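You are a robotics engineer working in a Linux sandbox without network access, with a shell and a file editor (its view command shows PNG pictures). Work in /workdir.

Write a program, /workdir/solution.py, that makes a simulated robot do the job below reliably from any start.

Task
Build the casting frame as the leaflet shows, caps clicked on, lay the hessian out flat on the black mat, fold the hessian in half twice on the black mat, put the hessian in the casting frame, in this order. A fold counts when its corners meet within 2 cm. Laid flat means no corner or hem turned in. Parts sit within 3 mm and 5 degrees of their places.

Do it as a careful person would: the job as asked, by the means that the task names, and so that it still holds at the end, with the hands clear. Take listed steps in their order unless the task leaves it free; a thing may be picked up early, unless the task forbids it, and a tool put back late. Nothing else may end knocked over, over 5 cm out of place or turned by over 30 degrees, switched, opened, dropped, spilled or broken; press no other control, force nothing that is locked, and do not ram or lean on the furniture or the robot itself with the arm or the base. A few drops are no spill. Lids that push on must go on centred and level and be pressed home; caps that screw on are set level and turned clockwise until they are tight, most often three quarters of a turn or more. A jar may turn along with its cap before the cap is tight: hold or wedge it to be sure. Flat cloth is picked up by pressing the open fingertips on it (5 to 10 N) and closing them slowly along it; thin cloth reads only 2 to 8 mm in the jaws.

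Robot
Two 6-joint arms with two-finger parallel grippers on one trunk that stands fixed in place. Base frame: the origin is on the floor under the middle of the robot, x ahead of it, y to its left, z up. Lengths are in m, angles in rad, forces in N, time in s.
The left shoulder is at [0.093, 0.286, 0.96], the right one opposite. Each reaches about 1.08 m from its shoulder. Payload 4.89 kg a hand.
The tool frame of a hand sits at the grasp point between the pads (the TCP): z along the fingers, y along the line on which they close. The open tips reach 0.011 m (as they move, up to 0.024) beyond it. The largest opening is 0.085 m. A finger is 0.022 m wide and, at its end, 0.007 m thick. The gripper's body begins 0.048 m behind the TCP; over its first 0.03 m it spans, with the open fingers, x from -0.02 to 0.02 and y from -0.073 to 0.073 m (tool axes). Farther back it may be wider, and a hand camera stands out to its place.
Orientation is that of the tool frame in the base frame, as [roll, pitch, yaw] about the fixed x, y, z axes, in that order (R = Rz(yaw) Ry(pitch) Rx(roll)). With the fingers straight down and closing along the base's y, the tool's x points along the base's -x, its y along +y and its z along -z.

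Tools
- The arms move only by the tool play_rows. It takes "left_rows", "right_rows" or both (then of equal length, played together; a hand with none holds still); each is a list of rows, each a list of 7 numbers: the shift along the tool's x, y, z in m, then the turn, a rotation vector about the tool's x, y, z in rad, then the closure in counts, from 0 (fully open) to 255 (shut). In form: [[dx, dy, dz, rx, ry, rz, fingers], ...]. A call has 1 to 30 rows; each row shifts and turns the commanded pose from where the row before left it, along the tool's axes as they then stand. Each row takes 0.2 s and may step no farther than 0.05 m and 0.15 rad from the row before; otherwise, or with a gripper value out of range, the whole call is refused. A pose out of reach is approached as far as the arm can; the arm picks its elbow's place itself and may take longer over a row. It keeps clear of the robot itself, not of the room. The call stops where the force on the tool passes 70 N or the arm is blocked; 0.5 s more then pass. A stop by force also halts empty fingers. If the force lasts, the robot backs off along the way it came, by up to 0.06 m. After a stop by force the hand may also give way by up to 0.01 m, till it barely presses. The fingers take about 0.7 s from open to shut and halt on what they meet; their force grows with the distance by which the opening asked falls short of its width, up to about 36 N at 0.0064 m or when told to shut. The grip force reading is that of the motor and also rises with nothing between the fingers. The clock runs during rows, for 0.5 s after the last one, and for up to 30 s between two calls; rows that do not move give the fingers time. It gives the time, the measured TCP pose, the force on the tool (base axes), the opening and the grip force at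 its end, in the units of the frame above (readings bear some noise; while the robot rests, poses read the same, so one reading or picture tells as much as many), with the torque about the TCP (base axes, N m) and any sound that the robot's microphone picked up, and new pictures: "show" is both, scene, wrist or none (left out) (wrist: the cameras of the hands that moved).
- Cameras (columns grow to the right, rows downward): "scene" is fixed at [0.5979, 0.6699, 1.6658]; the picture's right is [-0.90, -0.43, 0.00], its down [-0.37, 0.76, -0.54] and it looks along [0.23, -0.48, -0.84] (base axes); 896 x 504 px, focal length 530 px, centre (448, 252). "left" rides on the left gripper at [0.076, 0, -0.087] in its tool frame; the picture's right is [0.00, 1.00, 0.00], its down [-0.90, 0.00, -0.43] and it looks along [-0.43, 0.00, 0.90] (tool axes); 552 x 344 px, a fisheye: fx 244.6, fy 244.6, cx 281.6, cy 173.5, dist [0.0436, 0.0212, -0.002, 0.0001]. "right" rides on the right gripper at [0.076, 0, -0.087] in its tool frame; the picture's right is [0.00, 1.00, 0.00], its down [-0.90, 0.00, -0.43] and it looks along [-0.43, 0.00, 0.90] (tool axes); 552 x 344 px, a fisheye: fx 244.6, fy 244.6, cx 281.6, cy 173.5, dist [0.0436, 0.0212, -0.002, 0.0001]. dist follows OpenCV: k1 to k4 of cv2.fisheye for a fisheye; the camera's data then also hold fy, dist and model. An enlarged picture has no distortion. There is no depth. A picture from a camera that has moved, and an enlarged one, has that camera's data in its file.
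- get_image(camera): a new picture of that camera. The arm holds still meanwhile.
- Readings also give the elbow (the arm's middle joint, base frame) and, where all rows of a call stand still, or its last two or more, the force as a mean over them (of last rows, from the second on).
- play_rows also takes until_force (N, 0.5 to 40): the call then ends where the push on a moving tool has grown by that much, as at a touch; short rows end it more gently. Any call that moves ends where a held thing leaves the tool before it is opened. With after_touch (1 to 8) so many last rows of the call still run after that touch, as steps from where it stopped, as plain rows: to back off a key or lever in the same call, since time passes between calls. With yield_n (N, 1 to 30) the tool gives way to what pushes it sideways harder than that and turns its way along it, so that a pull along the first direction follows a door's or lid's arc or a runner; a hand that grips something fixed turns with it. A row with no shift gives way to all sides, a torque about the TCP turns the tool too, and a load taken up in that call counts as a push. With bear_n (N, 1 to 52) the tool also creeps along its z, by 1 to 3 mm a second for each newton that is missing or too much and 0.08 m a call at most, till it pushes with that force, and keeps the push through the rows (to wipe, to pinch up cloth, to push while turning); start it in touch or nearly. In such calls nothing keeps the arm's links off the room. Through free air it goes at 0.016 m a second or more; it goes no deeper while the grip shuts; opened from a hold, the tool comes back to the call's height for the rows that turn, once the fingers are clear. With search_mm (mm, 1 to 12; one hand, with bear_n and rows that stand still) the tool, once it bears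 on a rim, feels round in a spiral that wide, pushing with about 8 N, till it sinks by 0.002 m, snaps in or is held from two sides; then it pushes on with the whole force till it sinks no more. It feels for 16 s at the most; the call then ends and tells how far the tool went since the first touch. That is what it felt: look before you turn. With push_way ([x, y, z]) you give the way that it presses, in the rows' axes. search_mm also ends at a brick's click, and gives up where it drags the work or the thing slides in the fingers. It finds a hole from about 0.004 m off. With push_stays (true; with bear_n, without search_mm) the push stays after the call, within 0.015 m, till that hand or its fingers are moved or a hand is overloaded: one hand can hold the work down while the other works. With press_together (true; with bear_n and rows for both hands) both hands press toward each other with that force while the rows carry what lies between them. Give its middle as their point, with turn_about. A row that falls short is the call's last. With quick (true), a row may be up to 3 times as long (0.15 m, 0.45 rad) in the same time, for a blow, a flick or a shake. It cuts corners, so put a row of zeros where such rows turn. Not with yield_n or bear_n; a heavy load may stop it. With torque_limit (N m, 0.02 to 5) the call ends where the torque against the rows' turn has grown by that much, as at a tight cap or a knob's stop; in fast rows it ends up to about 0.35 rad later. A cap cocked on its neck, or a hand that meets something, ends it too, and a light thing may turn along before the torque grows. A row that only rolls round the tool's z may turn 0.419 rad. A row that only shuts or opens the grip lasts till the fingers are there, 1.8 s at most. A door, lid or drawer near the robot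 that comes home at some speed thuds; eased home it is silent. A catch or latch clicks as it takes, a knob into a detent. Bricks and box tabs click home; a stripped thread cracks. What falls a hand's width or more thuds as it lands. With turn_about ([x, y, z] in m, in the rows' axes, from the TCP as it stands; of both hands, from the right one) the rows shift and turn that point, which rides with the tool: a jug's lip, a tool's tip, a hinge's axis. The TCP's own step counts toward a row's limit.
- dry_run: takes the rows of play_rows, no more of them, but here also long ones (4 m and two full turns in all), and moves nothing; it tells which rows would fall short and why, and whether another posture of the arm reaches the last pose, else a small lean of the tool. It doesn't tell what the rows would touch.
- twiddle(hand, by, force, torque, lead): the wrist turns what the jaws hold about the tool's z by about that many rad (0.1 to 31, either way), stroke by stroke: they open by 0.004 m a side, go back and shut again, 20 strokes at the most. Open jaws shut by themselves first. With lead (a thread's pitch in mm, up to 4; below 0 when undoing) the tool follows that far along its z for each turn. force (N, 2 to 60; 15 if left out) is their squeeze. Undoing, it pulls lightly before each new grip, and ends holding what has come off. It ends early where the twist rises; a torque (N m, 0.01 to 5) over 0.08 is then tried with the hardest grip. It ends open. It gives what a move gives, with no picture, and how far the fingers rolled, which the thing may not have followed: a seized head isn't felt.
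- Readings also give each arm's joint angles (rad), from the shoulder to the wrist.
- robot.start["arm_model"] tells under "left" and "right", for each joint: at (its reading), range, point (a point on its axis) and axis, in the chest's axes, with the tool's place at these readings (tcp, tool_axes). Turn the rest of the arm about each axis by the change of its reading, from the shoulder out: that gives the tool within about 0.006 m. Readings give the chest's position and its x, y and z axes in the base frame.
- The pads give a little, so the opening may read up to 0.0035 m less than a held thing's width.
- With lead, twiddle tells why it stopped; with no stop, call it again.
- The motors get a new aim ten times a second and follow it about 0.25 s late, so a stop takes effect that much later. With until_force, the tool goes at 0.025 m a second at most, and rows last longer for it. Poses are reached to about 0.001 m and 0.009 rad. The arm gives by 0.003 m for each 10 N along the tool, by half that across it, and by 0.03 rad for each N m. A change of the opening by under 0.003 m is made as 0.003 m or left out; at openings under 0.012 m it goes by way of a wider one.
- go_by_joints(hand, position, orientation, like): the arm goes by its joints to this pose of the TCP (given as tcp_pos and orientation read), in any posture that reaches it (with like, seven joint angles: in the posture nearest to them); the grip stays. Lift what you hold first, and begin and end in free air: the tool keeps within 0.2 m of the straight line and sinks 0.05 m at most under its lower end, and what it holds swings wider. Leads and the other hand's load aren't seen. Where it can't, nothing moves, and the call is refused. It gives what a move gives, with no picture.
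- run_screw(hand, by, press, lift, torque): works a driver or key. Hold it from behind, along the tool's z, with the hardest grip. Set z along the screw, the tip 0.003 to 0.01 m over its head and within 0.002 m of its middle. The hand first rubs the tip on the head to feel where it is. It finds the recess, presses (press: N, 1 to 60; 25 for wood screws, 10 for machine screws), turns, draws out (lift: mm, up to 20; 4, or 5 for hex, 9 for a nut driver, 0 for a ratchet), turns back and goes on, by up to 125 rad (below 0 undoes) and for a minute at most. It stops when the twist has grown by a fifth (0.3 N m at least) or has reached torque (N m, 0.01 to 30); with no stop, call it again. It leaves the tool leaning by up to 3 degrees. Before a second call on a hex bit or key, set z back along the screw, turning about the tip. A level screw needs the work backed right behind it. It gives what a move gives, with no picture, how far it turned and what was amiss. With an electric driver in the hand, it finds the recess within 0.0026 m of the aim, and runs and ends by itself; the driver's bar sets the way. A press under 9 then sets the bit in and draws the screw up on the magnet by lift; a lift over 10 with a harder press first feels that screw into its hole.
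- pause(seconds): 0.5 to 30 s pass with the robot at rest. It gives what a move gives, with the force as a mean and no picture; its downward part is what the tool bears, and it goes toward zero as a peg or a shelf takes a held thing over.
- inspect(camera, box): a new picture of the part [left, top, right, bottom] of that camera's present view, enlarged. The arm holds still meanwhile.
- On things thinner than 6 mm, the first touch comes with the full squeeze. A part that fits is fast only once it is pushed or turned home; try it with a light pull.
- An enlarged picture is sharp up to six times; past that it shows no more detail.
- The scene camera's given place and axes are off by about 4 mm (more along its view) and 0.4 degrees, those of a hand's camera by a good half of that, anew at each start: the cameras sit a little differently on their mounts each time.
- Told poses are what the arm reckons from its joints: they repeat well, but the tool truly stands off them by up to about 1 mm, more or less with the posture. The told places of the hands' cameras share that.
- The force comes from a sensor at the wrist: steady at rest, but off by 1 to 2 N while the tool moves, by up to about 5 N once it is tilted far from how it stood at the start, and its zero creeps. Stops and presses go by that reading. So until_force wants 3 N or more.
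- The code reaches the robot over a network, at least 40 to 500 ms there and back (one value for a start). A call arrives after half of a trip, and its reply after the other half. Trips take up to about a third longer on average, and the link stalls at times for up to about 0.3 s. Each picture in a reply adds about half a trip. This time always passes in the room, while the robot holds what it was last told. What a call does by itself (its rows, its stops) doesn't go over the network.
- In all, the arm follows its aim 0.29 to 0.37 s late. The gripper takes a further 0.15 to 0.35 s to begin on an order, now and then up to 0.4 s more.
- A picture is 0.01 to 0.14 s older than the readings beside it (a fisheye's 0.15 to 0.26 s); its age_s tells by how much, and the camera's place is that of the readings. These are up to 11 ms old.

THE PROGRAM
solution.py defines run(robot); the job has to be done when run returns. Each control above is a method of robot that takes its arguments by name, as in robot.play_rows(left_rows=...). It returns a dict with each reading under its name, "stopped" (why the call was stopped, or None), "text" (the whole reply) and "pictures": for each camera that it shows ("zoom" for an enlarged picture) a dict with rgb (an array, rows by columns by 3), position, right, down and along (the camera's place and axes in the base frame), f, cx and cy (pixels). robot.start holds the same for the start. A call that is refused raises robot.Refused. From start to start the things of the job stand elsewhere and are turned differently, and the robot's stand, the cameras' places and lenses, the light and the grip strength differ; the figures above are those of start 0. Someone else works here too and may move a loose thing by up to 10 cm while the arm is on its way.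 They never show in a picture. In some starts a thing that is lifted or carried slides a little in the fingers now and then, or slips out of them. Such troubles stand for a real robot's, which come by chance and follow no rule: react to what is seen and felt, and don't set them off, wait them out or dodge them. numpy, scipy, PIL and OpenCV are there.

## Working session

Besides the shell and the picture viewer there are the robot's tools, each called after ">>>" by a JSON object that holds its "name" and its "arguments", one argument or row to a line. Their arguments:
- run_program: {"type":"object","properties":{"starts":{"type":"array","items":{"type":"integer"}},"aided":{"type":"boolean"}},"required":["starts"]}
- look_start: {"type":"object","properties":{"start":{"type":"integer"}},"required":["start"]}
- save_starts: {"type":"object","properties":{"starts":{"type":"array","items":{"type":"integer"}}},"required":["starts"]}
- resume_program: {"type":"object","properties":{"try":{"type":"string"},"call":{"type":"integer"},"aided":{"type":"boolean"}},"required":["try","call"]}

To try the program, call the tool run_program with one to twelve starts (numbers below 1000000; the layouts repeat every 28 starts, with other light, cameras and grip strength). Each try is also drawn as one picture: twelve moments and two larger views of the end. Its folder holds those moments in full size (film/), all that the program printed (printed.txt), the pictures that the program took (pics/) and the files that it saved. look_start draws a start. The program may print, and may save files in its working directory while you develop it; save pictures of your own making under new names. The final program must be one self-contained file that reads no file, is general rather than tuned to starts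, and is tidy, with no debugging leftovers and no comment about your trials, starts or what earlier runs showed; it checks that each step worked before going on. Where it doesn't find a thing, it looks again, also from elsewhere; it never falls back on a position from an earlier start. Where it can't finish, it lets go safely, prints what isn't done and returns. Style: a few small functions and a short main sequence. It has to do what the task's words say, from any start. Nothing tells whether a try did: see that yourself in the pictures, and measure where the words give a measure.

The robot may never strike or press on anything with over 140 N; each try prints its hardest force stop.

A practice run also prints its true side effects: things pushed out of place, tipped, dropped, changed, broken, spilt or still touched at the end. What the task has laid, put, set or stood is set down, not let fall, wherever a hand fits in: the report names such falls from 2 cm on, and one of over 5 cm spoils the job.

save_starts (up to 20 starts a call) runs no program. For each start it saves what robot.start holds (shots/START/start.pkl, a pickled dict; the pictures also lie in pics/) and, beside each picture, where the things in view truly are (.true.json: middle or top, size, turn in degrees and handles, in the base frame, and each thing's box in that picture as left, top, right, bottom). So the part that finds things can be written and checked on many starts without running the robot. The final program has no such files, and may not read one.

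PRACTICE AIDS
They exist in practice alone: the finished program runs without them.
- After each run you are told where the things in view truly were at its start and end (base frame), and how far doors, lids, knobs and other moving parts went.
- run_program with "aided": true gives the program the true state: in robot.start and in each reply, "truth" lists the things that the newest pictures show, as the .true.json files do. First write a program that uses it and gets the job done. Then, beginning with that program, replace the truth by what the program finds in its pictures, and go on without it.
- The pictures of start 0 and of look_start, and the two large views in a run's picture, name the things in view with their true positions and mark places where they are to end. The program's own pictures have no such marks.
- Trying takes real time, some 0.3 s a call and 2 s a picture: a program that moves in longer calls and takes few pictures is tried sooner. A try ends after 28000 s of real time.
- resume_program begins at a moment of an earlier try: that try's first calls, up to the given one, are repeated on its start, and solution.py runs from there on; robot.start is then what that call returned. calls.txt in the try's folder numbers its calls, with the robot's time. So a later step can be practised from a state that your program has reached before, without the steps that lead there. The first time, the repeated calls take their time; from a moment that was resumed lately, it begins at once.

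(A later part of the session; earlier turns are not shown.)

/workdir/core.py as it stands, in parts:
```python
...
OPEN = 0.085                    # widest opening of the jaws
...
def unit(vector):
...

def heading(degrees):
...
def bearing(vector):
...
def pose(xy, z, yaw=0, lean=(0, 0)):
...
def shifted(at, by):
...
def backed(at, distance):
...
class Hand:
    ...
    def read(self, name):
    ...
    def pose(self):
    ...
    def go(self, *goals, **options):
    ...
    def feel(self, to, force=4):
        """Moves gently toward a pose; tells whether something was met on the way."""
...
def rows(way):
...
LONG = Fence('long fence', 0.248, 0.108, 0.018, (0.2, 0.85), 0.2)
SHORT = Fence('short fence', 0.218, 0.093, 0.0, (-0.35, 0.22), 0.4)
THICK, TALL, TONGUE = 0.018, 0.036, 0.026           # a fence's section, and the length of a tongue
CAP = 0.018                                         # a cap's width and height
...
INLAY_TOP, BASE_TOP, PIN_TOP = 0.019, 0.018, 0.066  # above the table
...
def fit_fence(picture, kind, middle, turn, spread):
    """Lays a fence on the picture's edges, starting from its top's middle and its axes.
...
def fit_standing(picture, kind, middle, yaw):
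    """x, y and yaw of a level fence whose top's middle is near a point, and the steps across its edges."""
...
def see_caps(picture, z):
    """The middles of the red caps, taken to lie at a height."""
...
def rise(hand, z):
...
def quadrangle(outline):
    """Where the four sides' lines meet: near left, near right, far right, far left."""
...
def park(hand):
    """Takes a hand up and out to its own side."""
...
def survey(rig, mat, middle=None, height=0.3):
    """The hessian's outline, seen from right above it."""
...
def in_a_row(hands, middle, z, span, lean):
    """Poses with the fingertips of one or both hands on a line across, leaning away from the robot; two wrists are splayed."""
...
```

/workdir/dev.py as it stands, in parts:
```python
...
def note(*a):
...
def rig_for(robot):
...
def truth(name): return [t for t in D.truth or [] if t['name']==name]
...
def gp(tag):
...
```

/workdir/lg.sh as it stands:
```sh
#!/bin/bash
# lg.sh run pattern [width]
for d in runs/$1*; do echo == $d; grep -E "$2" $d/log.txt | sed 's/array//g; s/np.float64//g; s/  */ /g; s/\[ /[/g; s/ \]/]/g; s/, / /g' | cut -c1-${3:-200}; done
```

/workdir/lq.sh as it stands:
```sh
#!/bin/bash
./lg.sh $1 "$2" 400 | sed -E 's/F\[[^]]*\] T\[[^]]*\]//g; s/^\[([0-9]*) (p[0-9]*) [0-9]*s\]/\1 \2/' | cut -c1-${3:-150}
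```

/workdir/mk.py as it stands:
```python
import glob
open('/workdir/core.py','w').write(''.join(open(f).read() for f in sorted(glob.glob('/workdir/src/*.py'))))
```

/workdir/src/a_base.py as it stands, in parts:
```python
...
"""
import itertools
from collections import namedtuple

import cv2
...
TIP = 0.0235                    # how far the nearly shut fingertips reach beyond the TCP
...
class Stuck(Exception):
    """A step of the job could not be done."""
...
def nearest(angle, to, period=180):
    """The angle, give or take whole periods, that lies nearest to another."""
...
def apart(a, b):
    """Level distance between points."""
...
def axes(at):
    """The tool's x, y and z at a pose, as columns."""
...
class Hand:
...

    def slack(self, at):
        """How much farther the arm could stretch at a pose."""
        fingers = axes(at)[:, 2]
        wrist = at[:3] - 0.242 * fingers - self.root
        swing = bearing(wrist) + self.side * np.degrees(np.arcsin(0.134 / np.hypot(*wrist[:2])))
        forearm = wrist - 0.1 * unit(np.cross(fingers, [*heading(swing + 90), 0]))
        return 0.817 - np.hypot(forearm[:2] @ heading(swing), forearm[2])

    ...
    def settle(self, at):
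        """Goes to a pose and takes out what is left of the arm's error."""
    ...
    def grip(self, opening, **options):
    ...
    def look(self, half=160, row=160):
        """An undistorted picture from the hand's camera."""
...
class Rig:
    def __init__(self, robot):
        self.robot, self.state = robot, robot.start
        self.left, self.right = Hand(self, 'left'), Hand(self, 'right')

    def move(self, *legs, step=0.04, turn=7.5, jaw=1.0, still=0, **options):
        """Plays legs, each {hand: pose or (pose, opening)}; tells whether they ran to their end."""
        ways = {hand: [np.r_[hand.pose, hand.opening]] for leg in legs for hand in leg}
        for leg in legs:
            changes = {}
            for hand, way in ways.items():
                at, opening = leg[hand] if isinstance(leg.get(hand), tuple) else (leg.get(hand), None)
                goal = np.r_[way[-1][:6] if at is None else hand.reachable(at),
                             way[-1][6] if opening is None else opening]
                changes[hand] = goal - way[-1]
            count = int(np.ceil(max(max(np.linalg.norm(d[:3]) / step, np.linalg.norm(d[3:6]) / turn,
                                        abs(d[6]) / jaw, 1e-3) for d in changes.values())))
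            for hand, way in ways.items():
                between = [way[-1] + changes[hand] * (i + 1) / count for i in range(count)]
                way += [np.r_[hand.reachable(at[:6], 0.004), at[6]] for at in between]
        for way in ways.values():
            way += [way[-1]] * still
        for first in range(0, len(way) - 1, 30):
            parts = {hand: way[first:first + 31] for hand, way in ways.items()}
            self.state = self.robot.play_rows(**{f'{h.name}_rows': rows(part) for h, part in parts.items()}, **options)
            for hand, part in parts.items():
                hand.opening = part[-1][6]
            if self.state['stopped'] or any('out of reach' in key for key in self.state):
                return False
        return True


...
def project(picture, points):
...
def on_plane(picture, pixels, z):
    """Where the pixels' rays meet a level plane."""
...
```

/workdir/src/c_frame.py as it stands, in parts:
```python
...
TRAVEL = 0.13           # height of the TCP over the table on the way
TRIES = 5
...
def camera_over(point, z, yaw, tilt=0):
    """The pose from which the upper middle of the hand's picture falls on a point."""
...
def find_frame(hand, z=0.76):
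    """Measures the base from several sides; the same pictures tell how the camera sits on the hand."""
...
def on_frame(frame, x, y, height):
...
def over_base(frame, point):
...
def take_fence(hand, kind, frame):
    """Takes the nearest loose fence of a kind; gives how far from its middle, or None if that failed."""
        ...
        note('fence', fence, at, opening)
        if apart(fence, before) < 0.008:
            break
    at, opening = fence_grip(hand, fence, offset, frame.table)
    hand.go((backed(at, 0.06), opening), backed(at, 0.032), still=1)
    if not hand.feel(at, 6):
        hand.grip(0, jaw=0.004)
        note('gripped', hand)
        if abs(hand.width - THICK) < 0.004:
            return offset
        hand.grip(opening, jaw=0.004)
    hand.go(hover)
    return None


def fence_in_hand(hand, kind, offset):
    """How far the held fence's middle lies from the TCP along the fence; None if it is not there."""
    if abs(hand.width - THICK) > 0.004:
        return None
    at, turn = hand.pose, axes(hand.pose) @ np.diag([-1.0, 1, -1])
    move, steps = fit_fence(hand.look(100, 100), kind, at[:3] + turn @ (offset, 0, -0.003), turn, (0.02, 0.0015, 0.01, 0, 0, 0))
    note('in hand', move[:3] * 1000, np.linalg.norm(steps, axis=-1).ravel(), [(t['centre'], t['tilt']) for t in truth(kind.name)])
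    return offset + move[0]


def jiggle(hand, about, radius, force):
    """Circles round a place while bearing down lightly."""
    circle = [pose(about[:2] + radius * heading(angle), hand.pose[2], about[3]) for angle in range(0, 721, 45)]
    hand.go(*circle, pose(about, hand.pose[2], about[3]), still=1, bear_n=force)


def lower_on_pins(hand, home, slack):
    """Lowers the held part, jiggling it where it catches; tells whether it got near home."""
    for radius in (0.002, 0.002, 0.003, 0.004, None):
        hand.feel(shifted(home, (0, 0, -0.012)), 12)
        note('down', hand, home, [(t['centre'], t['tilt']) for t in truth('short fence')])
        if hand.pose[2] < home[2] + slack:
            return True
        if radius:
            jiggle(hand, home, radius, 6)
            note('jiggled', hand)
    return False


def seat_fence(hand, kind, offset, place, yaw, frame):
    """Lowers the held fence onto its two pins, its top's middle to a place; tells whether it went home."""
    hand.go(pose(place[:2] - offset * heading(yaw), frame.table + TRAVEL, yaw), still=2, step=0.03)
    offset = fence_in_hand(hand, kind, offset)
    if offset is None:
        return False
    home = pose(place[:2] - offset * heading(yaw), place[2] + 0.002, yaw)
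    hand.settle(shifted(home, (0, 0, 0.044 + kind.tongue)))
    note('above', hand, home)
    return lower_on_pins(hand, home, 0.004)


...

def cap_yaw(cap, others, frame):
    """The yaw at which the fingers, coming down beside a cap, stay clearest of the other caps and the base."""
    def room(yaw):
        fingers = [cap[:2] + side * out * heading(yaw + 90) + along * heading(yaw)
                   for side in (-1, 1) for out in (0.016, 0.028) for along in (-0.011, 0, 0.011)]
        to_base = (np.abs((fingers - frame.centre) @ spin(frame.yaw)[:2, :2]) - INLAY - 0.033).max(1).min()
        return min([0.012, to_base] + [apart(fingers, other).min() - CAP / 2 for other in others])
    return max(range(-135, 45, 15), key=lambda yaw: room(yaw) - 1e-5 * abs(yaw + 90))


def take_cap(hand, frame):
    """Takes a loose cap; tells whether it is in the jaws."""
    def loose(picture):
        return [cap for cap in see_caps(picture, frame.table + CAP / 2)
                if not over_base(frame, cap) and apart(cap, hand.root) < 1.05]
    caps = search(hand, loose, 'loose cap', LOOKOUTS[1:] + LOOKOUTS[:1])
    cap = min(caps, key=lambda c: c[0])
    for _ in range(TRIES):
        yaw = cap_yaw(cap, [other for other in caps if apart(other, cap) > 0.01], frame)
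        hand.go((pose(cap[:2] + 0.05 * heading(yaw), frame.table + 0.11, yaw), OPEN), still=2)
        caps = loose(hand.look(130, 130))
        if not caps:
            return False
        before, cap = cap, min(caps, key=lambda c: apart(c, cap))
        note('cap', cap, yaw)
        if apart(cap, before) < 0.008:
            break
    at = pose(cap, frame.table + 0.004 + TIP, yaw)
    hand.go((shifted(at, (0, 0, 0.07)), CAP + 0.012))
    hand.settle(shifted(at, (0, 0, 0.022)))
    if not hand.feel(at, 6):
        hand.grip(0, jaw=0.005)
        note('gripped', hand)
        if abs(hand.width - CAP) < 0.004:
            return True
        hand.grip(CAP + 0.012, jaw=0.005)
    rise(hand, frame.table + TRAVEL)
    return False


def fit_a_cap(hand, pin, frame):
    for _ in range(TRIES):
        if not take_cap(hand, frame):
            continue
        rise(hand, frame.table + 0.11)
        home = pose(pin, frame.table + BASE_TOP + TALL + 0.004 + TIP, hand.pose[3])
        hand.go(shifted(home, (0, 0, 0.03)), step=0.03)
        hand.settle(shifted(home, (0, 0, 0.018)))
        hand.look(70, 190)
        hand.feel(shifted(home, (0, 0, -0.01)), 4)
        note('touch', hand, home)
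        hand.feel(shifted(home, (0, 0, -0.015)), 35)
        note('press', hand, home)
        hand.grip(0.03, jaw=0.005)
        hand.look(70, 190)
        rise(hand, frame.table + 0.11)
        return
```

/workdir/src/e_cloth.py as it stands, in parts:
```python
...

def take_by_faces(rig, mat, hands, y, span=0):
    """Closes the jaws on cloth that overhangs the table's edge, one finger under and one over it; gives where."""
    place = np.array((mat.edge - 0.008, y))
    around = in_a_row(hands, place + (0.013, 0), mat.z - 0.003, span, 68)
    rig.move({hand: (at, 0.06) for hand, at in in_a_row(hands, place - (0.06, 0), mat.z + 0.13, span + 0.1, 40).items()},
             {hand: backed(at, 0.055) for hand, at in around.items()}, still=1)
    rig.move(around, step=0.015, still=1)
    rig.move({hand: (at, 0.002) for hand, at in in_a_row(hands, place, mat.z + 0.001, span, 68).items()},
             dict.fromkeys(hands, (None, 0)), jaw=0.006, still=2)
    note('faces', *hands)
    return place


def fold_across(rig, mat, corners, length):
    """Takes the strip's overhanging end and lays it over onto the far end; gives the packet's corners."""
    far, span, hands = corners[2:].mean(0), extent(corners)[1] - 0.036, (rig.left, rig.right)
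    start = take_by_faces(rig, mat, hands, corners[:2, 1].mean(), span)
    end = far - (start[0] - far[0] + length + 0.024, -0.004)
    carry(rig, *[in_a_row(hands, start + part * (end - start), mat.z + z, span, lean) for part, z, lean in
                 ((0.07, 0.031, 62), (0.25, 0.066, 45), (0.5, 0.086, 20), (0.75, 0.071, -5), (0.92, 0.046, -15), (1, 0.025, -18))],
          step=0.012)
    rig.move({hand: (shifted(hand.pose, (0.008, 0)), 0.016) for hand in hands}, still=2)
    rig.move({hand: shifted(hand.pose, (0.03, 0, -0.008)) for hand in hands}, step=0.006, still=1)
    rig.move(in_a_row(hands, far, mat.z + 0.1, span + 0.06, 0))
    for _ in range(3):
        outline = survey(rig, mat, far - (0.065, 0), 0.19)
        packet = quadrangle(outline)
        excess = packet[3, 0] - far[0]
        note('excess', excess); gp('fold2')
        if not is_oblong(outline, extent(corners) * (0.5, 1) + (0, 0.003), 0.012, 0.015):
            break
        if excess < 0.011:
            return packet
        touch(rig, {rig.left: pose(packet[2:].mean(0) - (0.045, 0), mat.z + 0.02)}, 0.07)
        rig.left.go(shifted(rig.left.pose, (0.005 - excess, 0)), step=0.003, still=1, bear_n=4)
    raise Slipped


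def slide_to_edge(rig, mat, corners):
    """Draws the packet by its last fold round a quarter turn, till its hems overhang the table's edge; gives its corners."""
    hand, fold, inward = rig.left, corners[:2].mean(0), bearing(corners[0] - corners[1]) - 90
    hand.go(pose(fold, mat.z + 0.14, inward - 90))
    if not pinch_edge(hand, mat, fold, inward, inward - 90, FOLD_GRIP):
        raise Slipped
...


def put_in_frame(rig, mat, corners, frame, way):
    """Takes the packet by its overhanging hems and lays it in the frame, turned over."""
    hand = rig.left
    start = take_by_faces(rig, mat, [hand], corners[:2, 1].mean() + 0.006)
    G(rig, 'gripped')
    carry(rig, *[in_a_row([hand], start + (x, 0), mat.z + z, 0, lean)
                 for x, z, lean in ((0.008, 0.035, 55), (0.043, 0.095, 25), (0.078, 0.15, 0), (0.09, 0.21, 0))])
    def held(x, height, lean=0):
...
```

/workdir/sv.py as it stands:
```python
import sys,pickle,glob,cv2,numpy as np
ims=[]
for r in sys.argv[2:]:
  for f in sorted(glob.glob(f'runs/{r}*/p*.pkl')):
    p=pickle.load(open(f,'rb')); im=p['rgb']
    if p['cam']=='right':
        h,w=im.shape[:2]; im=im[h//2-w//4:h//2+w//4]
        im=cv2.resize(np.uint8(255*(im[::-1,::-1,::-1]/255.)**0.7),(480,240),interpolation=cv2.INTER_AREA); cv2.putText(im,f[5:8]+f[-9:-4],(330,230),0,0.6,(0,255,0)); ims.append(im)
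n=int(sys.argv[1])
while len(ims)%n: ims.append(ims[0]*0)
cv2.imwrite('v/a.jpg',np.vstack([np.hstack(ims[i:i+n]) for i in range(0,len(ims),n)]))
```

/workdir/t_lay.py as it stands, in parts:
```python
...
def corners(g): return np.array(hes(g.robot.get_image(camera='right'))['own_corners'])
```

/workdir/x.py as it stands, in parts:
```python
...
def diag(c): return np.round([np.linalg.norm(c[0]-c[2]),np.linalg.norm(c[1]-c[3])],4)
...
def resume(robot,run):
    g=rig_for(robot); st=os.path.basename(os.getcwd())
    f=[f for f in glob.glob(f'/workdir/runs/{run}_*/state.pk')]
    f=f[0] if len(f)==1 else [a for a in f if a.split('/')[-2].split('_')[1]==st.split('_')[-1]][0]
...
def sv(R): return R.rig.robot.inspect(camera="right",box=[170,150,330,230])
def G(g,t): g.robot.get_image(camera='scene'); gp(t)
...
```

```bash
cd /workdir; cat > solution.py <<'E'
import sys; sys.path.insert(0,'/workdir')
from x import *
def run(robot):
    g,L,R,F,mat=resume(robot,'069')
    c=quadrangle(survey(g,mat,np.array((0.78,-0.04)),0.19)); gp('start'); note(c)
    R.go((pose((0.70,-0.25),0.9,90,(0,40)),OPEN),pose((0.74,-0.17),0.80,90,(0,50)),still=2); sv(R)
    p=c[:2].mean(0)+(0.012,0)
    L.go((pose(p,0.83,0),0.06),still=1)
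    L.feel(pose(p,0.75,0),4); note('pressed',L); sv(R); G(g,'pressed')
    L.go(None,still=4,bear_n=12); note('pressed',L); sv(R); G(g,'pressed')
    L.go(pose(p,0.86,0),still=2); sv(R); G(g,'up')
E
```

```text
(no output)
```

>>> {"name": "resume_program", "arguments": {
  "try": "069_start49",
  "call": 90,
  "aided": true
}}

```text
start 49: the program ran to its end; ended at 253 s after 14 calls; force stops 0; side effects: none; picture: runs/072_start49/film.png
truly, at the start (base frame, m): long fence middle [0.946, 0.31, 0.758], turned -91.0 degrees; short fence middle [0.978, 0.024, 0.758], turned -88.0 degrees; long fence middle [1.039, 0.287, 0.758], turned -100.0 degrees; short fence middle [1.049, 0.033, 0.758], turned -98.0 degrees; pin cap middle [0.649, 0.495, 0.749], turned 20.0 degrees; pin cap middle [0.707, 0.483, 0.749], turned 19.0 degrees; pin cap middle [0.924, 0.462, 0.749], turned -29.0 degrees; pin cap middle [0.762, 0.505, 0.749], turned 15.0 degrees; hessian middle [0.782, -0.016, 0.759], its own corners [[0.764, 0.093, 0.743], [0.796, -0.004, 0.743], [0.867, -0.114, 0.743], [0.679, -0.031, 0.743]], 35% lying open; black mat top [0.785, -0.015, 0.742], turned -90.0 degrees; casting frame top [0.77, 0.305, 0.761], turned -90.0 degrees
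truly, at the end (base frame, m): long fence middle [0.946, 0.31, 0.758], turned -91.0 degrees; short fence middle [0.978, 0.024, 0.758], turned -88.0 degrees; long fence middle [1.039, 0.287, 0.758], turned -100.0 degrees; short fence middle [1.049, 0.033, 0.758], turned -98.0 degrees; pin cap middle [0.649, 0.495, 0.749], turned 20.0 degrees; pin cap middle [0.707, 0.483, 0.749], turned 19.0 degrees; pin cap middle [0.924, 0.462, 0.749], turned -29.0 degrees; pin cap middle [0.762, 0.505, 0.749], turned 15.0 degrees; hessian middle [0.779, -0.037, 0.747], its own corners [[0.843, 0.021, 0.744], [0.845, 0.018, 0.743], [0.842, 0.023, 0.753], [0.844, 0.024, 0.752]], 27% lying open; black mat top [0.785, -0.015, 0.742], turned -90.0 degrees; casting frame top [0.77, 0.305, 0.761], turned -90.0 degrees; red peg middle [0.79, -0.26, 0.748], turned -95.0 degrees; yellow peg middle [0.85, -0.26, 0.748], turned -86.0 degrees; blue tin middle [1.03, -0.17, 0.757], turned -90.0 degrees; grey t-shirt middle [0.894, -0.53, 0.742], its own corners (two of the hem, then the upper outer ends) [[0.634, -0.712, 0.742], [0.634, -0.348, 0.743], [1.021, -0.255, 0.743], [1.021, -0.805, 0.743]], the middle of its top edge [1.118, -0.53, 0.742], 100% lying open
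```

```bash
cd /workdir; ./lq.sh 072 'GAPS|press' 200; python3 sv.py 2 072
```

```text
== runs/072_start49
2 p1 GAPS start 01:3 02:11 03:8 12:14 13:10 23:6 c [[843 21 744] [845 18 743] [838 25 754] [844 24 752]] 0.2600 0.7750
6 p2 pressed L[0.7236 -0.0398 0.776][0.1 0.2 0.2]  w=0.0603
8 p4 GAPS pressed 01:3 02:9 03:8 12:11 13:10 23:2 c [[843 21 744] [845 18 743] [842 23 753] [844 24 752]] 0.2700 0.7620
9 p4 pressed L[0.7226 -0.0394 0.7728][0.2 0.2 0.6]  w=0.0607
11 p6 GAPS pressed 01:3 02:9 03:8 12:11 13:10 23:2 c [[843 21 744] [845 18 743] [842 23 753] [844 24 752]] 0.2700 0.7590
14 p8 GAPS up 01:3 02:9 03:8 12:11 13:10 23:2 c [[843 21 744] [845 18 743] [842 23 753] [844 24 752]] 0.2700 0.7640
```

View /workdir/v/a.jpg

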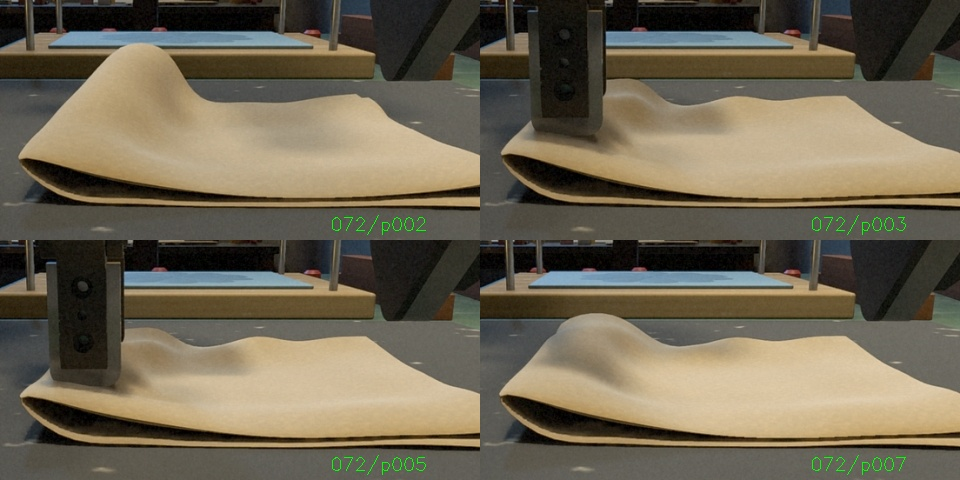

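```bash
cd /workdir; python3 - <<'E'
import re
s=open('src/e_cloth.py').read()
s=s.replace('''def slide_to_edge(rig, mat, corners):''','''def press_fold(hand, mat, corners):
    """Presses the packet's last fold flat with the open fingertips."""
    along = corners[0] - corners[1]
    at = pose(corners[0] - 0.055 * unit(along) + 0.018 * heading(bearing(along) - 90), mat.z + 0.02, bearing(along) - 90)
    hand.go((shifted(at, (0, 0, 0.06)), OPEN), shifted(at, (0, 0, 0.03)))
    hand.go(shifted(at, (0, 0, 0.004)), step=0.008, still=1)
    hand.go(None, still=8, bear_n=12)
    note('pressed', hand)
    rise(hand, mat.z + 0.09)


def slide_to_edge(rig, mat, corners):''')
open('src/e_cloth.py','w').write(s)
E
python3 mk.py; cat > solution.py <<'E'
import sys; sys.path.insert(0,'/workdir')
from x import *
def run(robot):
    g,L,R,F,mat=resume(robot,'069')
    c=quadrangle(survey(g,mat,np.array((0.78,-0.04)),0.19)); gp('start'); note(c)
    press_fold(L,mat,c)
    c=quadrangle(survey(g,mat,np.array((0.78,-0.04)),0.19)); gp('pressed'); note(c)
    c=slide_to_edge(g,mat,c)
    put_in_frame(g,mat,c,F,-1); gp('frame')
E
```

```text
(no output)
```

>>> {"name": "resume_program", "arguments": {
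  "try": "069_start49",
  "call": 90,
  "aided": true
}}

```text
start 49: the program ran to its end; ended at 313 s after 36 calls; force stops 0; side effects: none; picture: runs/073_start49/film.png
truly, at the start (base frame, m): long fence middle [0.946, 0.31, 0.758], turned -91.0 degrees; short fence middle [0.978, 0.024, 0.758], turned -88.0 degrees; long fence middle [1.039, 0.287, 0.758], turned -100.0 degrees; short fence middle [1.049, 0.033, 0.758], turned -98.0 degrees; pin cap middle [0.649, 0.495, 0.749], turned 20.0 degrees; pin cap middle [0.707, 0.483, 0.749], turned 19.0 degrees; pin cap middle [0.924, 0.462, 0.749], turned -29.0 degrees; pin cap middle [0.762, 0.505, 0.749], turned 15.0 degrees; hessian middle [0.782, -0.016, 0.759], its own corners [[0.764, 0.093, 0.743], [0.796, -0.004, 0.743], [0.867, -0.114, 0.743], [0.679, -0.031, 0.743]], 35% lying open; black mat top [0.785, -0.015, 0.742], turned -90.0 degrees; casting frame top [0.77, 0.305, 0.761], turned -90.0 degrees
truly, at the end (base frame, m): long fence middle [0.946, 0.31, 0.758], turned -91.0 degrees; short fence middle [0.978, 0.024, 0.758], turned -88.0 degrees; long fence middle [1.039, 0.287, 0.758], turned -100.0 degrees; short fence middle [1.049, 0.033, 0.758], turned -98.0 degrees; pin cap middle [0.649, 0.495, 0.749], turned 20.0 degrees; pin cap middle [0.707, 0.483, 0.749], turned 19.0 degrees; pin cap middle [0.924, 0.462, 0.749], turned -29.0 degrees; pin cap middle [0.762, 0.505, 0.749], turned 15.0 degrees; hessian middle [0.752, 0.304, 0.765], its own corners [[0.695, 0.371, 0.764], [0.697, 0.37, 0.762], [0.696, 0.371, 0.773], [0.695, 0.372, 0.771]], 26% lying open; black mat top [0.785, -0.015, 0.742], turned -90.0 degrees; casting frame top [0.77, 0.305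, 0.761], turned -90.0 degrees; red peg middle [0.79, -0.26, 0.748], turned -95.0 degrees; yellow peg middle [0.85, -0.26, 0.748], turned -86.0 degrees; grey t-shirt middle [0.894, -0.53, 0.742], its own corners (two of the hem, then the upper outer ends) [[0.634, -0.712, 0.742], [0.634, -0.348, 0.743], [1.021, -0.255, 0.743], [1.021, -0.805, 0.743]], the middle of its top edge [1.118, -0.53, 0.742], 100% lying open; casting frame leaflet middle [1.19, 0.276, 0.873], turned -89.0 degrees
```

```bash
cd /workdir; ./lq.sh 073 'GAPS|press|pinch|faces|\*' 200
```

```text
== runs/073_start49
2 p1 GAPS start 01:3 02:11 03:8 12:14 13:10 23:6 c [[843 21 744] [845 18 743] [838 25 754] [844 24 752]] 0.2600 0.7750
5 p1 pressed L[0.7305 -0.0311 0.7578][-8.2 -0. -0.1]  w=0.0858
9 p2 GAPS pressed 01:3 02:9 03:8 12:12 13:10 23:3 c [[843 21 744] [845 18 743] [841 24 753] [844 24 752]] 0.2700 0.7640
15 p2 pinch L[0.733 -0.0418 0.7715][-93. 3.9 -0.4]  w=0.0041
16 p3 GAPS pinched 01:3 02:9 03:8 12:11 13:10 23:2 c [[844 21 744] [845 18 743] [847 24 753] [847 25 751]] 0.2400 0.7670
18 p4 GAPS dragged 01:3 02:15 03:14 12:18 13:17 23:2 c [[571 -30 733] [574 -30 732] [564 -30 747] [563 -30 745]] 0.2300 0.7650
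23 p5 GAPS released 01:2 02:18 03:16 12:19 13:17 23:2 c [[573 -31 730] [575 -31 730] [563 -30 745] [563 -30 743]] 0.2600 0.7600
26 p5 faces L[0.5606 -0.091 0.7534][-90.2 68.3 0.1]  w=0.0041
27 p6 GAPS gripped 01:3 02:14 03:12 12:17 13:15 23:2 c [[564 -32 742] [566 -33 740] [561 -29 756] [560 -29 754]] 0.2600 0.7590
30 p7 GAPS hang 01:3 02:21 03:19 12:24 13:23 23:2 c [[831 369 970] [828 367 969] [851 370 978] [850 370 976]] 0.0700 0.9830
32 p8 GAPS down 01:2 02:25 03:21 12:27 13:23 23:4 c [[705 367 783] [705 366 781] [724 370 800] [720 371 798]] 0.2300 0.8020
36 p9 GAPS frame 01:3 02:9 03:7 12:11 13:9 23:2 c [[695 371 764] [697 370 762] [696 371 773] [695 372 771]] 0.2600 0.7810
```

```bash
cd /workdir; cat > solution.py <<'E'
import sys; sys.path.insert(0,'/workdir')
from x import *
def run(robot):
    g,L,R,F,mat=resume(robot,'069')
    for y in (-0.09,):
      L.go((in_a_row([L],(0.52,y),0.87,0,40)[L],0.06))
      for lean in (68,76,82,88):
        at=in_a_row([L],(mat.edge-0.008,y),mat.z,0,lean)[L]
        way=[np.r_[L.pose,0.06],np.r_[backed(at,0.055),0.06],np.r_[at,0.06]]
        r=robot.dry_run(left_rows=rows(way)); print(y,lean,r['text'][:400])
    R.go((in_a_row([L,R],(0.52,-0.04),0.87,0.19,40)[R],0.06))
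    for lean in (68,76,82,88):
        P=in_a_row([L,R],(mat.edge-0.008,-0.04),mat.z,0.092,lean)
        w={h:[np.r_[h.pose,0.06],np.r_[backed(at,0.055),0.06],np.r_[at,0.06]] for h,at in P.items()}
        r=robot.dry_run(left_rows=rows(w[L]),right_rows=rows(w[R])); print(lean,r['text'][:400])
E
```

```text
(no output)
```

>>> {"name": "resume_program", "arguments": {
  "try": "069_start49",
  "call": 90,
  "aided": true
}}

```text
start 49: the program ran to its end; ended at 244 s after 10 calls; force stops 0; side effects: none; picture: runs/074_start49/film.png
truly, at the start (base frame, m): long fence middle [0.946, 0.31, 0.758], turned -91.0 degrees; short fence middle [0.978, 0.024, 0.758], turned -88.0 degrees; long fence middle [1.039, 0.287, 0.758], turned -100.0 degrees; short fence middle [1.049, 0.033, 0.758], turned -98.0 degrees; pin cap middle [0.649, 0.495, 0.749], turned 20.0 degrees; pin cap middle [0.707, 0.483, 0.749], turned 19.0 degrees; pin cap middle [0.924, 0.462, 0.749], turned -29.0 degrees; pin cap middle [0.762, 0.505, 0.749], turned 15.0 degrees; hessian middle [0.782, -0.016, 0.759], its own corners [[0.764, 0.093, 0.743], [0.796, -0.004, 0.743], [0.867, -0.114, 0.743], [0.679, -0.031, 0.743]], 35% lying open; black mat top [0.785, -0.015, 0.742], turned -90.0 degrees; casting frame top [0.77, 0.305, 0.761], turned -90.0 degrees
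truly, at the end (base frame, m): long fence middle [0.946, 0.31, 0.758], turned -91.0 degrees; short fence middle [0.978, 0.024, 0.758], turned -88.0 degrees; long fence middle [1.039, 0.287, 0.758], turned -100.0 degrees; short fence middle [1.049, 0.033, 0.758], turned -98.0 degrees; pin cap middle [0.649, 0.495, 0.749], turned 20.0 degrees; pin cap middle [0.707, 0.483, 0.749], turned 19.0 degrees; pin cap middle [0.924, 0.462, 0.749], turned -29.0 degrees; pin cap middle [0.762, 0.505, 0.749], turned 15.0 degrees; hessian middle [0.779, -0.037, 0.748], its own corners [[0.843, 0.021, 0.744], [0.845, 0.018, 0.743], [0.838, 0.025, 0.754], [0.844, 0.024, 0.752]], 26% lying open; black mat top [0.785, -0.015, 0.742], turned -90.0 degrees; casting frame top [0.77, 0.305, 0.761], turned -90.0 degrees; red peg middle [0.79, -0.26, 0.748], turned -95.0 degrees; yellow peg middle [0.85, -0.26, 0.748], turned -86.0 degrees
-0.09 68 every row is in reach
-0.09 76 every row is in reach
-0.09 82 every row is in reach
-0.09 88 every row is in reach
68 every row is in reach
76 right hand would fall short: row 1 (row 1: joint 4 at its end (1 is at the shoulder); short by 0.004 m and 0.017 rad; no clear posture reaches the last pose from here; it does with the tool turned by [0.052, -0.262, 0.0] rad about the base axes)
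82 right hand would fall short: row 1, 2 (row 1: joint 4 at its end (1 is at the shoulder); short by 0.025 m and 0.14 rad; another posture of the arm reaches the last pose)
88 right hand would fall short: row 1, 2 (row 1: joint 4 at its end (1 is at the shoulder); short by 0.042 m and 0.262 rad; another posture of the arm reaches the last pose)
```

```bash
cd /workdir; python3 - <<'E'
s=open('src/e_cloth.py').read()
s=s.replace("def take_by_faces(rig, mat, hands, y, span=0):","def take_by_faces(rig, mat, hands, y, span, lean):")
s=s.replace("around = in_a_row(hands, place + (0.013, 0), mat.z - 0.003, span, 68)","around = in_a_row(hands, place + (0.007 + 0.03 * heading(lean)[0], 0), mat.z - 0.003, span, lean)")
s=s.replace("in_a_row(hands, place, mat.z + 0.001, span, 68).items()","in_a_row(hands, place, mat.z + 0.001, span, lean).items()")
s=s.replace("corners[:2, 1].mean(), span)","corners[:2, 1].mean(), span, 68)")
s=s.replace("corners[:2, 1].mean() + 0.006)","corners[:2, 1].mean() + 0.006, 0, 85)")
s=s.replace("for x, z, lean in ((0.008, 0.035, 55), (0.043, 0.095, 25)","for x, z, lean in ((0.008, 0.035, 62), (0.043, 0.095, 25)")
s=s.replace("0.018 * heading(bearing(along) - 90), mat.z + 0.02, bearing(along) - 90)","0.018 * heading(bearing(along) - 90), mat.z + 0.02, bearing(along) - 90)")
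s=s.replace("    hand.go(shifted(at, (0, 0, 0.004)), step=0.008, still=1)\n    hand.go(None, still=8, bear_n=12)","    hand.go(at, step=0.008, still=1)\n    hand.go(None, still=6, bear_n=12)")
open('src/e_cloth.py','w').write(s)
E
python3 mk.py; cat > solution.py <<'E'
import sys; sys.path.insert(0,'/workdir')
from x import *
def run(robot):
    g,L,R,F,mat=resume(robot,'069')
    c=quadrangle(survey(g,mat,np.array((0.78,-0.04)),0.19)); gp('start'); note(c)
    press_fold(L,mat,c)
    c=quadrangle(survey(g,mat,np.array((0.78,-0.04)),0.19)); gp('pressed'); note(c)
    c=slide_to_edge(g,mat,c)
    put_in_frame(g,mat,c,F,-1); gp('frame')
E
```

```text
(no output)
```

>>> {"name": "resume_program", "arguments": {
  "try": "069_start48",
  "call": 90,
  "aided": true
}}

```text
start 48: the program ran to its end; ended at 316 s after 36 calls; force stops 0; side effects: none; picture: runs/075_start48/film.png
truly, at the start (base frame, m): long fence middle [0.943, 0.307, 0.758], turned -85.0 degrees; short fence middle [0.982, 0.033, 0.758], turned -92.0 degrees; long fence middle [1.016, 0.297, 0.758], turned -94.0 degrees; short fence middle [1.03, 0.02, 0.758], turned -90.0 degrees; pin cap middle [0.726, 0.473, 0.749], turned -5.0 degrees; pin cap middle [0.664, 0.466, 0.749], turned -34.0 degrees; pin cap middle [0.803, 0.48, 0.749], turned -33.0 degrees; pin cap middle [0.958, 0.467, 0.749], turned -16.0 degrees; hessian middle [0.782, -0.016, 0.759], its own corners [[0.764, 0.093, 0.743], [0.796, -0.004, 0.743], [0.867, -0.114, 0.743], [0.679, -0.031, 0.743]], 35% lying open; black mat top [0.785, -0.015, 0.742], turned -90.0 degrees; casting frame top [0.77, 0.305, 0.761], turned -90.0 degrees; red peg middle [0.79, -0.26, 0.748], turned -95.0 degrees
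truly, at the end (base frame, m): long fence middle [0.943, 0.307, 0.758], turned -85.0 degrees; short fence middle [0.982, 0.033, 0.758], turned -92.0 degrees; long fence middle [1.016, 0.297, 0.758], turned -94.0 degrees; short fence middle [1.03, 0.02, 0.758], turned -90.0 degrees; pin cap middle [0.726, 0.473, 0.749], turned -5.0 degrees; pin cap middle [0.664, 0.466, 0.749], turned -34.0 degrees; pin cap middle [0.803, 0.48, 0.749], turned -33.0 degrees; pin cap middle [0.958, 0.467, 0.749], turned -16.0 degrees; hessian middle [0.753, 0.306, 0.765], its own corners [[0.694, 0.371, 0.764], [0.695, 0.37, 0.762], [0.696, 0.371, 0.77], [0.697, 0.375, 0.764]], 26% lying open; black mat top [0.785, -0.015, 0.742], turned -90.0 degrees; casting frame top [0.77, 0.305, 0.761], turned -90.0 degrees; red peg middle [0.79, -0.26, 0.748], turned -95.0 degrees; yellow peg middle [0.85, -0.26, 0.748], turned -86.0 degrees; grey t-shirt middle [0.894, -0.53, 0.742], its own corners (two of the hem, then the upper outer ends) [[0.634, -0.712, 0.742], [0.634, -0.348, 0.743], [1.021, -0.255, 0.743], [1.021, -0.805, 0.743]], the middle of its top edge [1.118, -0.53, 0.742], 100% lying open; casting frame leaflet middle [1.172, 0.236, 0.873], turned -86.0 degrees
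```

```bash
cd /workdir; ./lq.sh 075 'GAPS|press|pinch|faces|\*|oblong' 200
```

```text
== runs/075_start48
2 p1 GAPS start 01:3 02:10 03:4 12:13 13:6 23:9 c [[847 25 744] [848 22 743] [841 29 752] [849 27 747]] 0.2800 0.7590
5 p1 pressed L[0.7257 -0.0252 0.759][-1.5 0. 0.4]  w=0.0859
9 p2 GAPS pressed 01:3 02:10 03:4 12:13 13:6 23:9 c [[847 25 744] [848 22 743] [841 29 752] [849 27 747]] 0.2800 0.7580
15 p2 pinch L[0.7333 -0.0352 0.7709][-90.5 4. -0.3]  w=0.006
16 p3 GAPS pinched 01:3 02:7 03:5 12:10 13:6 23:6 c [[847 25 744] [848 22 743] [848 28 751] [852 26 746]] 0.2400 0.7670
18 p4 GAPS dragged 01:2 02:11 03:7 12:12 13:8 23:5 c [[575 -24 732] [577 -24 732] [568 -23 741] [571 -20 737]] 0.2500 0.7660
23 p5 GAPS released 01:2 02:9 03:6 12:10 13:7 23:5 c [[574 -27 730] [576 -27 730] [567 -26 736] [570 -23 733]] 0.2700 0.7560
23 p5 oblong [[0.5644 -0.0202] [0.5581 -0.1638] [0.6848 -0.1697] [0.6979 -0.0282]] [0.1303 0.1429] 0.9972 0.0066 0.0035
26 p5 faces L[0.5579 -0.086 0.7457][-90.2 85. -0.3]  w=0.0043
27 p6 GAPS gripped 01:2 02:14 03:10 12:16 13:11 23:7 c [[568 -27 738] [570 -27 737] [563 -26 752] [566 -22 747]] 0.2700 0.7560
30 p7 GAPS hang 01:6 02:24 03:21 12:30 13:27 23:5 c [[833 369 966] [827 367 964] [857 367 971] [854 371 968]] 0.0700 0.9770
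32 p8 GAPS down 01:1 02:26 03:19 12:27 13:21 23:9 c [[704 367 778] [703 366 777] [723 370 796] [716 374 792]] 0.2400 0.7960
36 p9 oblong [[0.6934 0.3754] [0.6881 0.2326] [0.8172 0.2295] [0.822 0.3676]] [0.129 0.1406] 0.9995 0.0038 0.0023
36 p9 GAPS frame 01:2 02:6 03:5 12:8 13:5 23:7 c [[694 371 764] [695 370 762] [696 371 770] [697 375 764]] 0.2600 0.7800
```

```bash
cd /workdir; ls -d runs/02[0-9]*; ./lg.sh 025 '.' 210 | sed -E 's/T\[[^]]*\]//g; s/^\[([0-9]*) (p[0-9]*) [0-9]*s\]/\1 \2/' | head -60
```

```text
runs/020_start0
runs/020_start1
runs/020_start10
runs/020_start11
runs/020_start2
runs/020_start3
runs/020_start4
runs/020_start5
runs/020_start6
runs/020_start7
runs/020_start8
runs/020_start9
runs/021_start21
runs/022_start21
runs/023_start21
runs/024_start21
runs/025_start9
runs/026_start10
runs/027_start10
runs/028_start10
runs/029_start10
== runs/025_start9
13 p6 frame [0.7701 0.3064 0.7586 -0.1452] [-0.7425 0.5218 -1.312 -1.5278 -1.5663 0.185] 0.0004
17 p8 fence [0.9587 0.302 -89.7817] [0.9583 0.3336 0.7771 -89.8972 0. 0.] 0.0260
20 p8 gripped L[0.9588 0.3341 0.7768][-89.9 0. 0.1] F[0.4 0.1 0.7]  w=0.018
23 p9 in hand [1.5067 1.685 -3.0192] [0.2803 0.1225 0. 1.0424 0. 0.3921] [([0.772 0.212 0.85] 0) ([0.994 0.303 0.758] 0)]
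27 p9 above L[0.7368 0.2127 0.8575][-0.1 -0.1 -0.2] F[0.3 -0.1 -0.9]  w=0.018 [0.7364 0.2131 0.7956 -0.1452 0. 0.]
28 p9 down L[0.7355 0.2126 0.795][-0.1 -0.1 -0.1] F[0.1 0.0 2.5]  w=0.018 [0.7364 0.2131 0.7956 -0.1452 0. 0.] [([0.987 0.039 0.758] 0) ([1.03 0.02 0.758] 0)]
34 p11 fence [0.9951 0.3038 -90.7812] [0.9934 0.3355 0.7772 -90.7181 5.9995 -0.0752] 0.0283
37 p11 gripped L[0.9944 0.3356 0.778][-90.9 6.2 -0.1] F[-0.1 0.3 2.6]  w=0.018
40 p12 in hand [-0.2566 2.1461 -10.9165] [0.3853 0.2741 0. 0.8947 0. 0.654] [([0.769 0.212 0.776] 0) ([0.772 0.399 0.85] 1)]
44 p12 above L[0.7395 0.4005 0.8581][-0.5 0.3 0.4] F[0.0 0.1 -0.8]  w=0.018 [0.7386 0.3999 0.7956 -0.1452 0. 0.]
45 p12 down L[0.7397 0.4003 0.8414][-0.4 0.5 0.4] F[0.2 0.0 1.1]  w=0.018 [0.7386 0.3999 0.7956 -0.1452 0. 0.] [([0.987 0.039 0.758] 0) ([1.03 0.02 0.758] 0)]
46 p12 jiggled L[0.7375 0.3988 0.8274][0. -0.5 -0.5] F[0.8 -2.6 -0.4]  w=0.018
47 p12 down L[0.7374 0.3987 0.795][0. -0.3 -0.2] F[-0.4 -3.6 0.3]  w=0.018 [0.7386 0.3999 0.7956 -0.1452 0. 0.] [([0.987 0.039 0.758] 0) ([1.03 0.02 0.758] 0)]
53 p14 fence [0.9873 0.0408 -95.335] [0.9825 0.0585 0.778 -95.3103 19.9142 -1.851] 0.0331
56 p14 gripped L[0.9835 0.0578 0.7776][-95.3 21.1 -2.] F[0.8 0.6 -0.6]  w=0.018
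59 p15 in hand [0.8988 0.3342 7.1726] [0.1537 0.4353 0. 1.3401 0. 1.126] [([0.661 0.305 0.85] 0) ([1.03 0.02 0.758] 0)]
63 p15 above L[0.6614 0.3249 0.8391][-90. -0.1 0.3] F[0.2 0.1 -0.6]  w=0.018 [0.6615 0.3246 0.7956 -90.1452 0. 0.]
64 p15 down L[0.6615 0.3241 0.7949][-90.3 -0. -0.2] F[-0.5 -1.0 1.7]  w=0.018 [0.6615 0.3246 0.7956 -90.1452 0. 0.] [([0.662 0.306 0.776] 0) ([1.03 0.02 0.758] 0)]
70 p17 fence [1.0303 0.0215 -90.1117] [1.02 0.0807 0.7787 -90.1542 30.9999 -0.0834] 0.0359
73 p17 gripped L[1.0215 0.0812 0.7788][-90.5 31. -0.4] F[1.3 0.3 0.0]  w=0.018
76 p17 set down L[0.9375 0.3657 0.78][-89.9 -0. -0.1] F[0.4 0.0 1.1]  w=0.018
82 p19 fence [0.9382 0.3065 -90.1948] [0.9376 0.323 0.7771 -90.1768 0. -0.] 0.0260
85 p19 gripped L[0.9381 0.3235 0.7775][-90. -0.1 -0.] F[0.7 0.5 0.5]  w=0.018
88 p20 in hand [-0.5104 1.371 -4.6208] [0.3454 0.2348 0. 0.9411 0. 1.4111] [([0.662 0.306 0.776] 0) ([0.878 0.304 0.85] 0)]
92 p20 above L[0.8785 0.3219 0.84][-90. -0. -0.4] F[0.4 0.1 -0.2]  w=0.018 [0.8789 0.3226 0.7956 -90.1452 0. 0.]
93 p20 down L[0.8784 0.3232 0.7954][-90. -0.1 0.1] F[-0.1 -0.1 1.8]  w=0.018 [0.8789 0.3226 0.7956 -90.1452 0. 0.] [([0.662 0.306 0.776] 0) ([0.879 0.305 0.776] 0)]
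99 p22 cap [0.6627 0.4507 0.7486] -90
106 p22 gripped L[0.663 0.451 0.7677][-90.1 -0.4 -0.1] F[0.7 0.2 0.6]  w=0.0176
114 p23 * {'heard': 'snap'}
114 p23 touch L[0.6616 0.2125 0.8218][-90.1 0. -0.] F[-0.2 -1.6 -1.2]  w=0.0176 [0.6619 0.2137 0.8211 -90.1032 0. 0.]
115 p23 press L[0.6618 0.2132 0.8181][-90.2 0.1 -0.2] F[-8.3 -3.7 25.4]  w=0.0176 [0.6619 0.2137 0.8211 -90.1032 0. 0.]
```

```bash
cd /workdir; python3 - <<'E'
s=open('src/c_frame.py').read()
a=s.index('def fence_in_hand'); b=s.index('def cap_yaw')
s=s[:a]+'''def fence_in_hand(hand, kind, offset):
    """How far the held fence's middle lies from the TCP along the fence; None if it is not seen there."""
    at, turn = hand.pose, axes(hand.pose) @ np.diag([-1.0, 1, -1])
    move, steps = fit_fence(hand.look(100, 100), kind, at[:3] + turn @ (offset, 0, -0.003), turn, (0.02, 0.0015, 0.01, 0, 0, 0))
    _, ends, holes = np.linalg.norm(steps, axis=-1)
    note('in hand', move[:3] * 1000, np.linalg.norm(steps, axis=-1).ravel(), hand.width, [(t['centre'], t['tilt']) for t in truth(kind.name)])
    return offset + move[0] if hand.holds(THICK) and ends.max() > 0.45 and holes.max() > 0.2 else None


def jiggle(hand, about, radius, force):
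    """Circles round a place while bearing down lightly."""
    circle = [pose(about[:2] + radius * heading(angle), hand.pose[2], about[3]) for angle in range(0, 721, 45)]
    hand.go(*circle, pose(about, hand.pose[2], about[3]), still=1, bear_n=force)


def lower_on_pins(hand, home, force):
    """Lowers the held part, jiggling it where it catches; tells whether it got home."""
    for radius in (0.002, 0.002, 0.003, 0.004, None):
        hand.feel(shifted(home, (0, 0, -0.012)), force)
        note('down', hand, home[:4])
        if hand.pose[2] < home[2] + 0.003:
            return True
        if radius:
            jiggle(hand, home, radius, 6)
            note('jiggled', hand)
    return False


def seat_fence(hand, kind, offset, place, yaw, frame):
    """Lowers the held fence onto its two pins, its top's middle to a place; tells whether it went home."""
    hand.go(pose(place[:2] - offset * heading(yaw), frame.table + TRAVEL, yaw), still=2, step=0.03)
    offset = fence_in_hand(hand, kind, offset)
    if offset is None:
        return False
    home = pose(place[:2] - offset * heading(yaw), place[2] + 0.002, yaw)
    hand.settle(shifted(home, (0, 0, 0.044 + kind.tongue)))
    if not lower_on_pins(hand, home, 12):
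        return False
    hand.grip(0.032, jaw=0.005)
    rise(hand, frame.table + TRAVEL)
    return fence_in_place(hand, kind, place, yaw, frame)


def look_at_frame(hand, frame):
    hand.go((camera_over(on_frame(frame, 0, 0, TALL), frame.table + 0.24, 0), OPEN), still=2)
    return hand.look(140, 140)


def fence_in_place(hand, kind, place, yaw, frame):
    fence, steps = fit_standing(look_at_frame(hand, frame), kind, place, yaw)
    note('placed', (fence - (*place[:2], yaw)) * (1000, 1000, 1), np.linalg.norm(steps, axis=-1).ravel(), [(t['centre'], t['tilt']) for t in truth(kind.name)])
    return True


def set_down(hand, at, table):
    """Stands the held part on the table and lets go."""
    rise(hand, table + TRAVEL)
    hand.go(shifted(at, (0, 0, hand.pose[2] - at[2])), shifted(at, (0, 0, 0.03)), step=0.03)
    hand.feel(shifted(at, (0, 0, -0.015)), 10)
    note('set down', hand)
    hand.grip(0.04, jaw=0.004)
    rise(hand, table + TRAVEL)


def fit_a_fence(hand, kind, place, yaw, frame):
    """Brings a fence onto its pins; one that can only be taken with a leaning hand is first stood nearer."""
    for _ in range(2 * TRIES):
        offset = take_fence(hand, kind, frame)
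        if offset is None:
            continue
        spot, lean = hand.pose, np.hypot(*hand.pose[4:])
        rise(hand, frame.table + TRAVEL)
        if lean < 28 and seat_fence(hand, kind, offset, place, yaw, frame):
            return
        if lean >= 28:
            across = nearest(frame.yaw + 90, -60)
            spot = pose(on_frame(frame, 0.168, 0, 0)[:2] - offset * heading(across), frame.table + TALL, across)
        if hand.holds(THICK):
            set_down(hand, spot, frame.table)
        else:
            note('LOST', truth(kind.name))
    raise Stuck(f'a {kind.name} would not go on its pins')


def pins(frame):
    """Where the middles of the four caps belong."""
    return [on_frame(frame, x * LONG.hole, y * SHORT.hole, BASE_TOP + TALL + CAP / 2) for x in (1, -1) for y in (-1, 1)]


'''+s[b:]
s=s.replace('''        return [cap for cap in see_caps(picture, frame.table + CAP / 2)
                if not over_base(frame, cap) and apart(cap, hand.root) < 1.05]''','''        fitted = on_plane(picture, project(picture, pins(frame)), frame.table + CAP / 2)
        return [cap for cap in see_caps(picture, frame.table + CAP / 2)
                if not over_base(frame, cap) and apart(cap, fitted).min() > 0.012 and apart(cap, hand.root) < 1.05]''')
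s=s.replace("if abs(hand.width - CAP) < 0.004:","if hand.holds(CAP):").replace("if abs(hand.width - THICK) < 0.004:","if hand.holds(THICK):")
a=s.index('def fit_a_cap')
s=s[:a]+'''def fit_a_cap(hand, pin, frame):
    for _ in range(2 * TRIES):
        if not take_cap(hand, frame):
            continue
        spot = hand.pose
        rise(hand, frame.table + 0.11)
        home = pose(pin, pin[2] - CAP / 2 + 0.004 + TIP, spot[3])
        hand.go(shifted(home, (0, 0, 0.03)), step=0.03)
        hand.settle(shifted(home, (0, 0, 0.018)))
        hand.look(70, 190)
        note('cap above', hand, [(t['centre'], t['tilt']) for t in truth('pin cap')])
        hand.rig.sounds.clear()
        if hand.holds(CAP) and lower_on_pins(hand, home, 18) and 'snap' in hand.rig.sounds:
            hand.grip(0.03, jaw=0.005)
            rise(hand, frame.table + 0.11)
            return
        note('CAP FAILED', hand, hand.rig.sounds)
        if hand.holds(CAP):
            set_down(hand, spot, frame.table)
    raise Stuck('a cap would not click on')


def build_frame(hand, frame):
    for side in (-1, 1):
        fit_a_fence(hand, LONG, on_frame(frame, 0, side * (SHORT.hole + 0.0004), BASE_TOP + TALL), frame.yaw, frame)
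    for side in (-1, 1):
        fit_a_fence(hand, SHORT, on_frame(frame, side * (LONG.hole + 0.0007), 0, BASE_TOP + TALL), nearest(frame.yaw + 90, -60), frame)
    for pin in pins(frame):
        fit_a_cap(hand, pin, frame)
    caps = see_caps(look_at_frame(hand, frame), pin[2])
    note('caps', [min(apart(cap, pin) for cap in caps) for pin in pins(frame)], [(t['centre'], t['tilt']) for t in truth('pin cap')])
'''
open('src/c_frame.py','w').write(s)
s=open('src/a_base.py').read()
s=s.replace('''    def slack(self, at):''','''    def holds(self, width):
        return self.opening < 0.003 and abs(self.width - width) < 0.004

    def slack(self, at):''')
s=s.replace("self.robot, self.state = robot, robot.start","self.robot, self.state, self.sounds = robot, robot.start, []")
s=s.replace('''            for hand, part in parts.items():
                hand.opening''','''            self.sounds += re.findall(r'\\w+', str(self.state.get('heard')))
            for hand, part in parts.items():
                hand.opening''')
s=s.replace("import itertools\n","import itertools\nimport re\n")
open('src/a_base.py','w').write(s)
E
python3 mk.py; cat > drv_frame.py <<'E'
import sys; sys.path.insert(0,'/workdir')
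from x import *
def run(robot):
    g=rig_for(robot); L,R=g.left,g.right
    park(R); F=find_frame(L)
    pickle.dump((tuple(F),(0.625,-0.015,0.742,0.591),L.mount_error),open('state.pk','wb'))
    try:
        build_frame(L,F); note('DONE')
    except (Slipped,Stuck) as e:
        import traceback; note('FAIL',repr(e),traceback.format_exc()[-300:])
E
cp drv_frame.py solution.py
```

```text
(no output)
```

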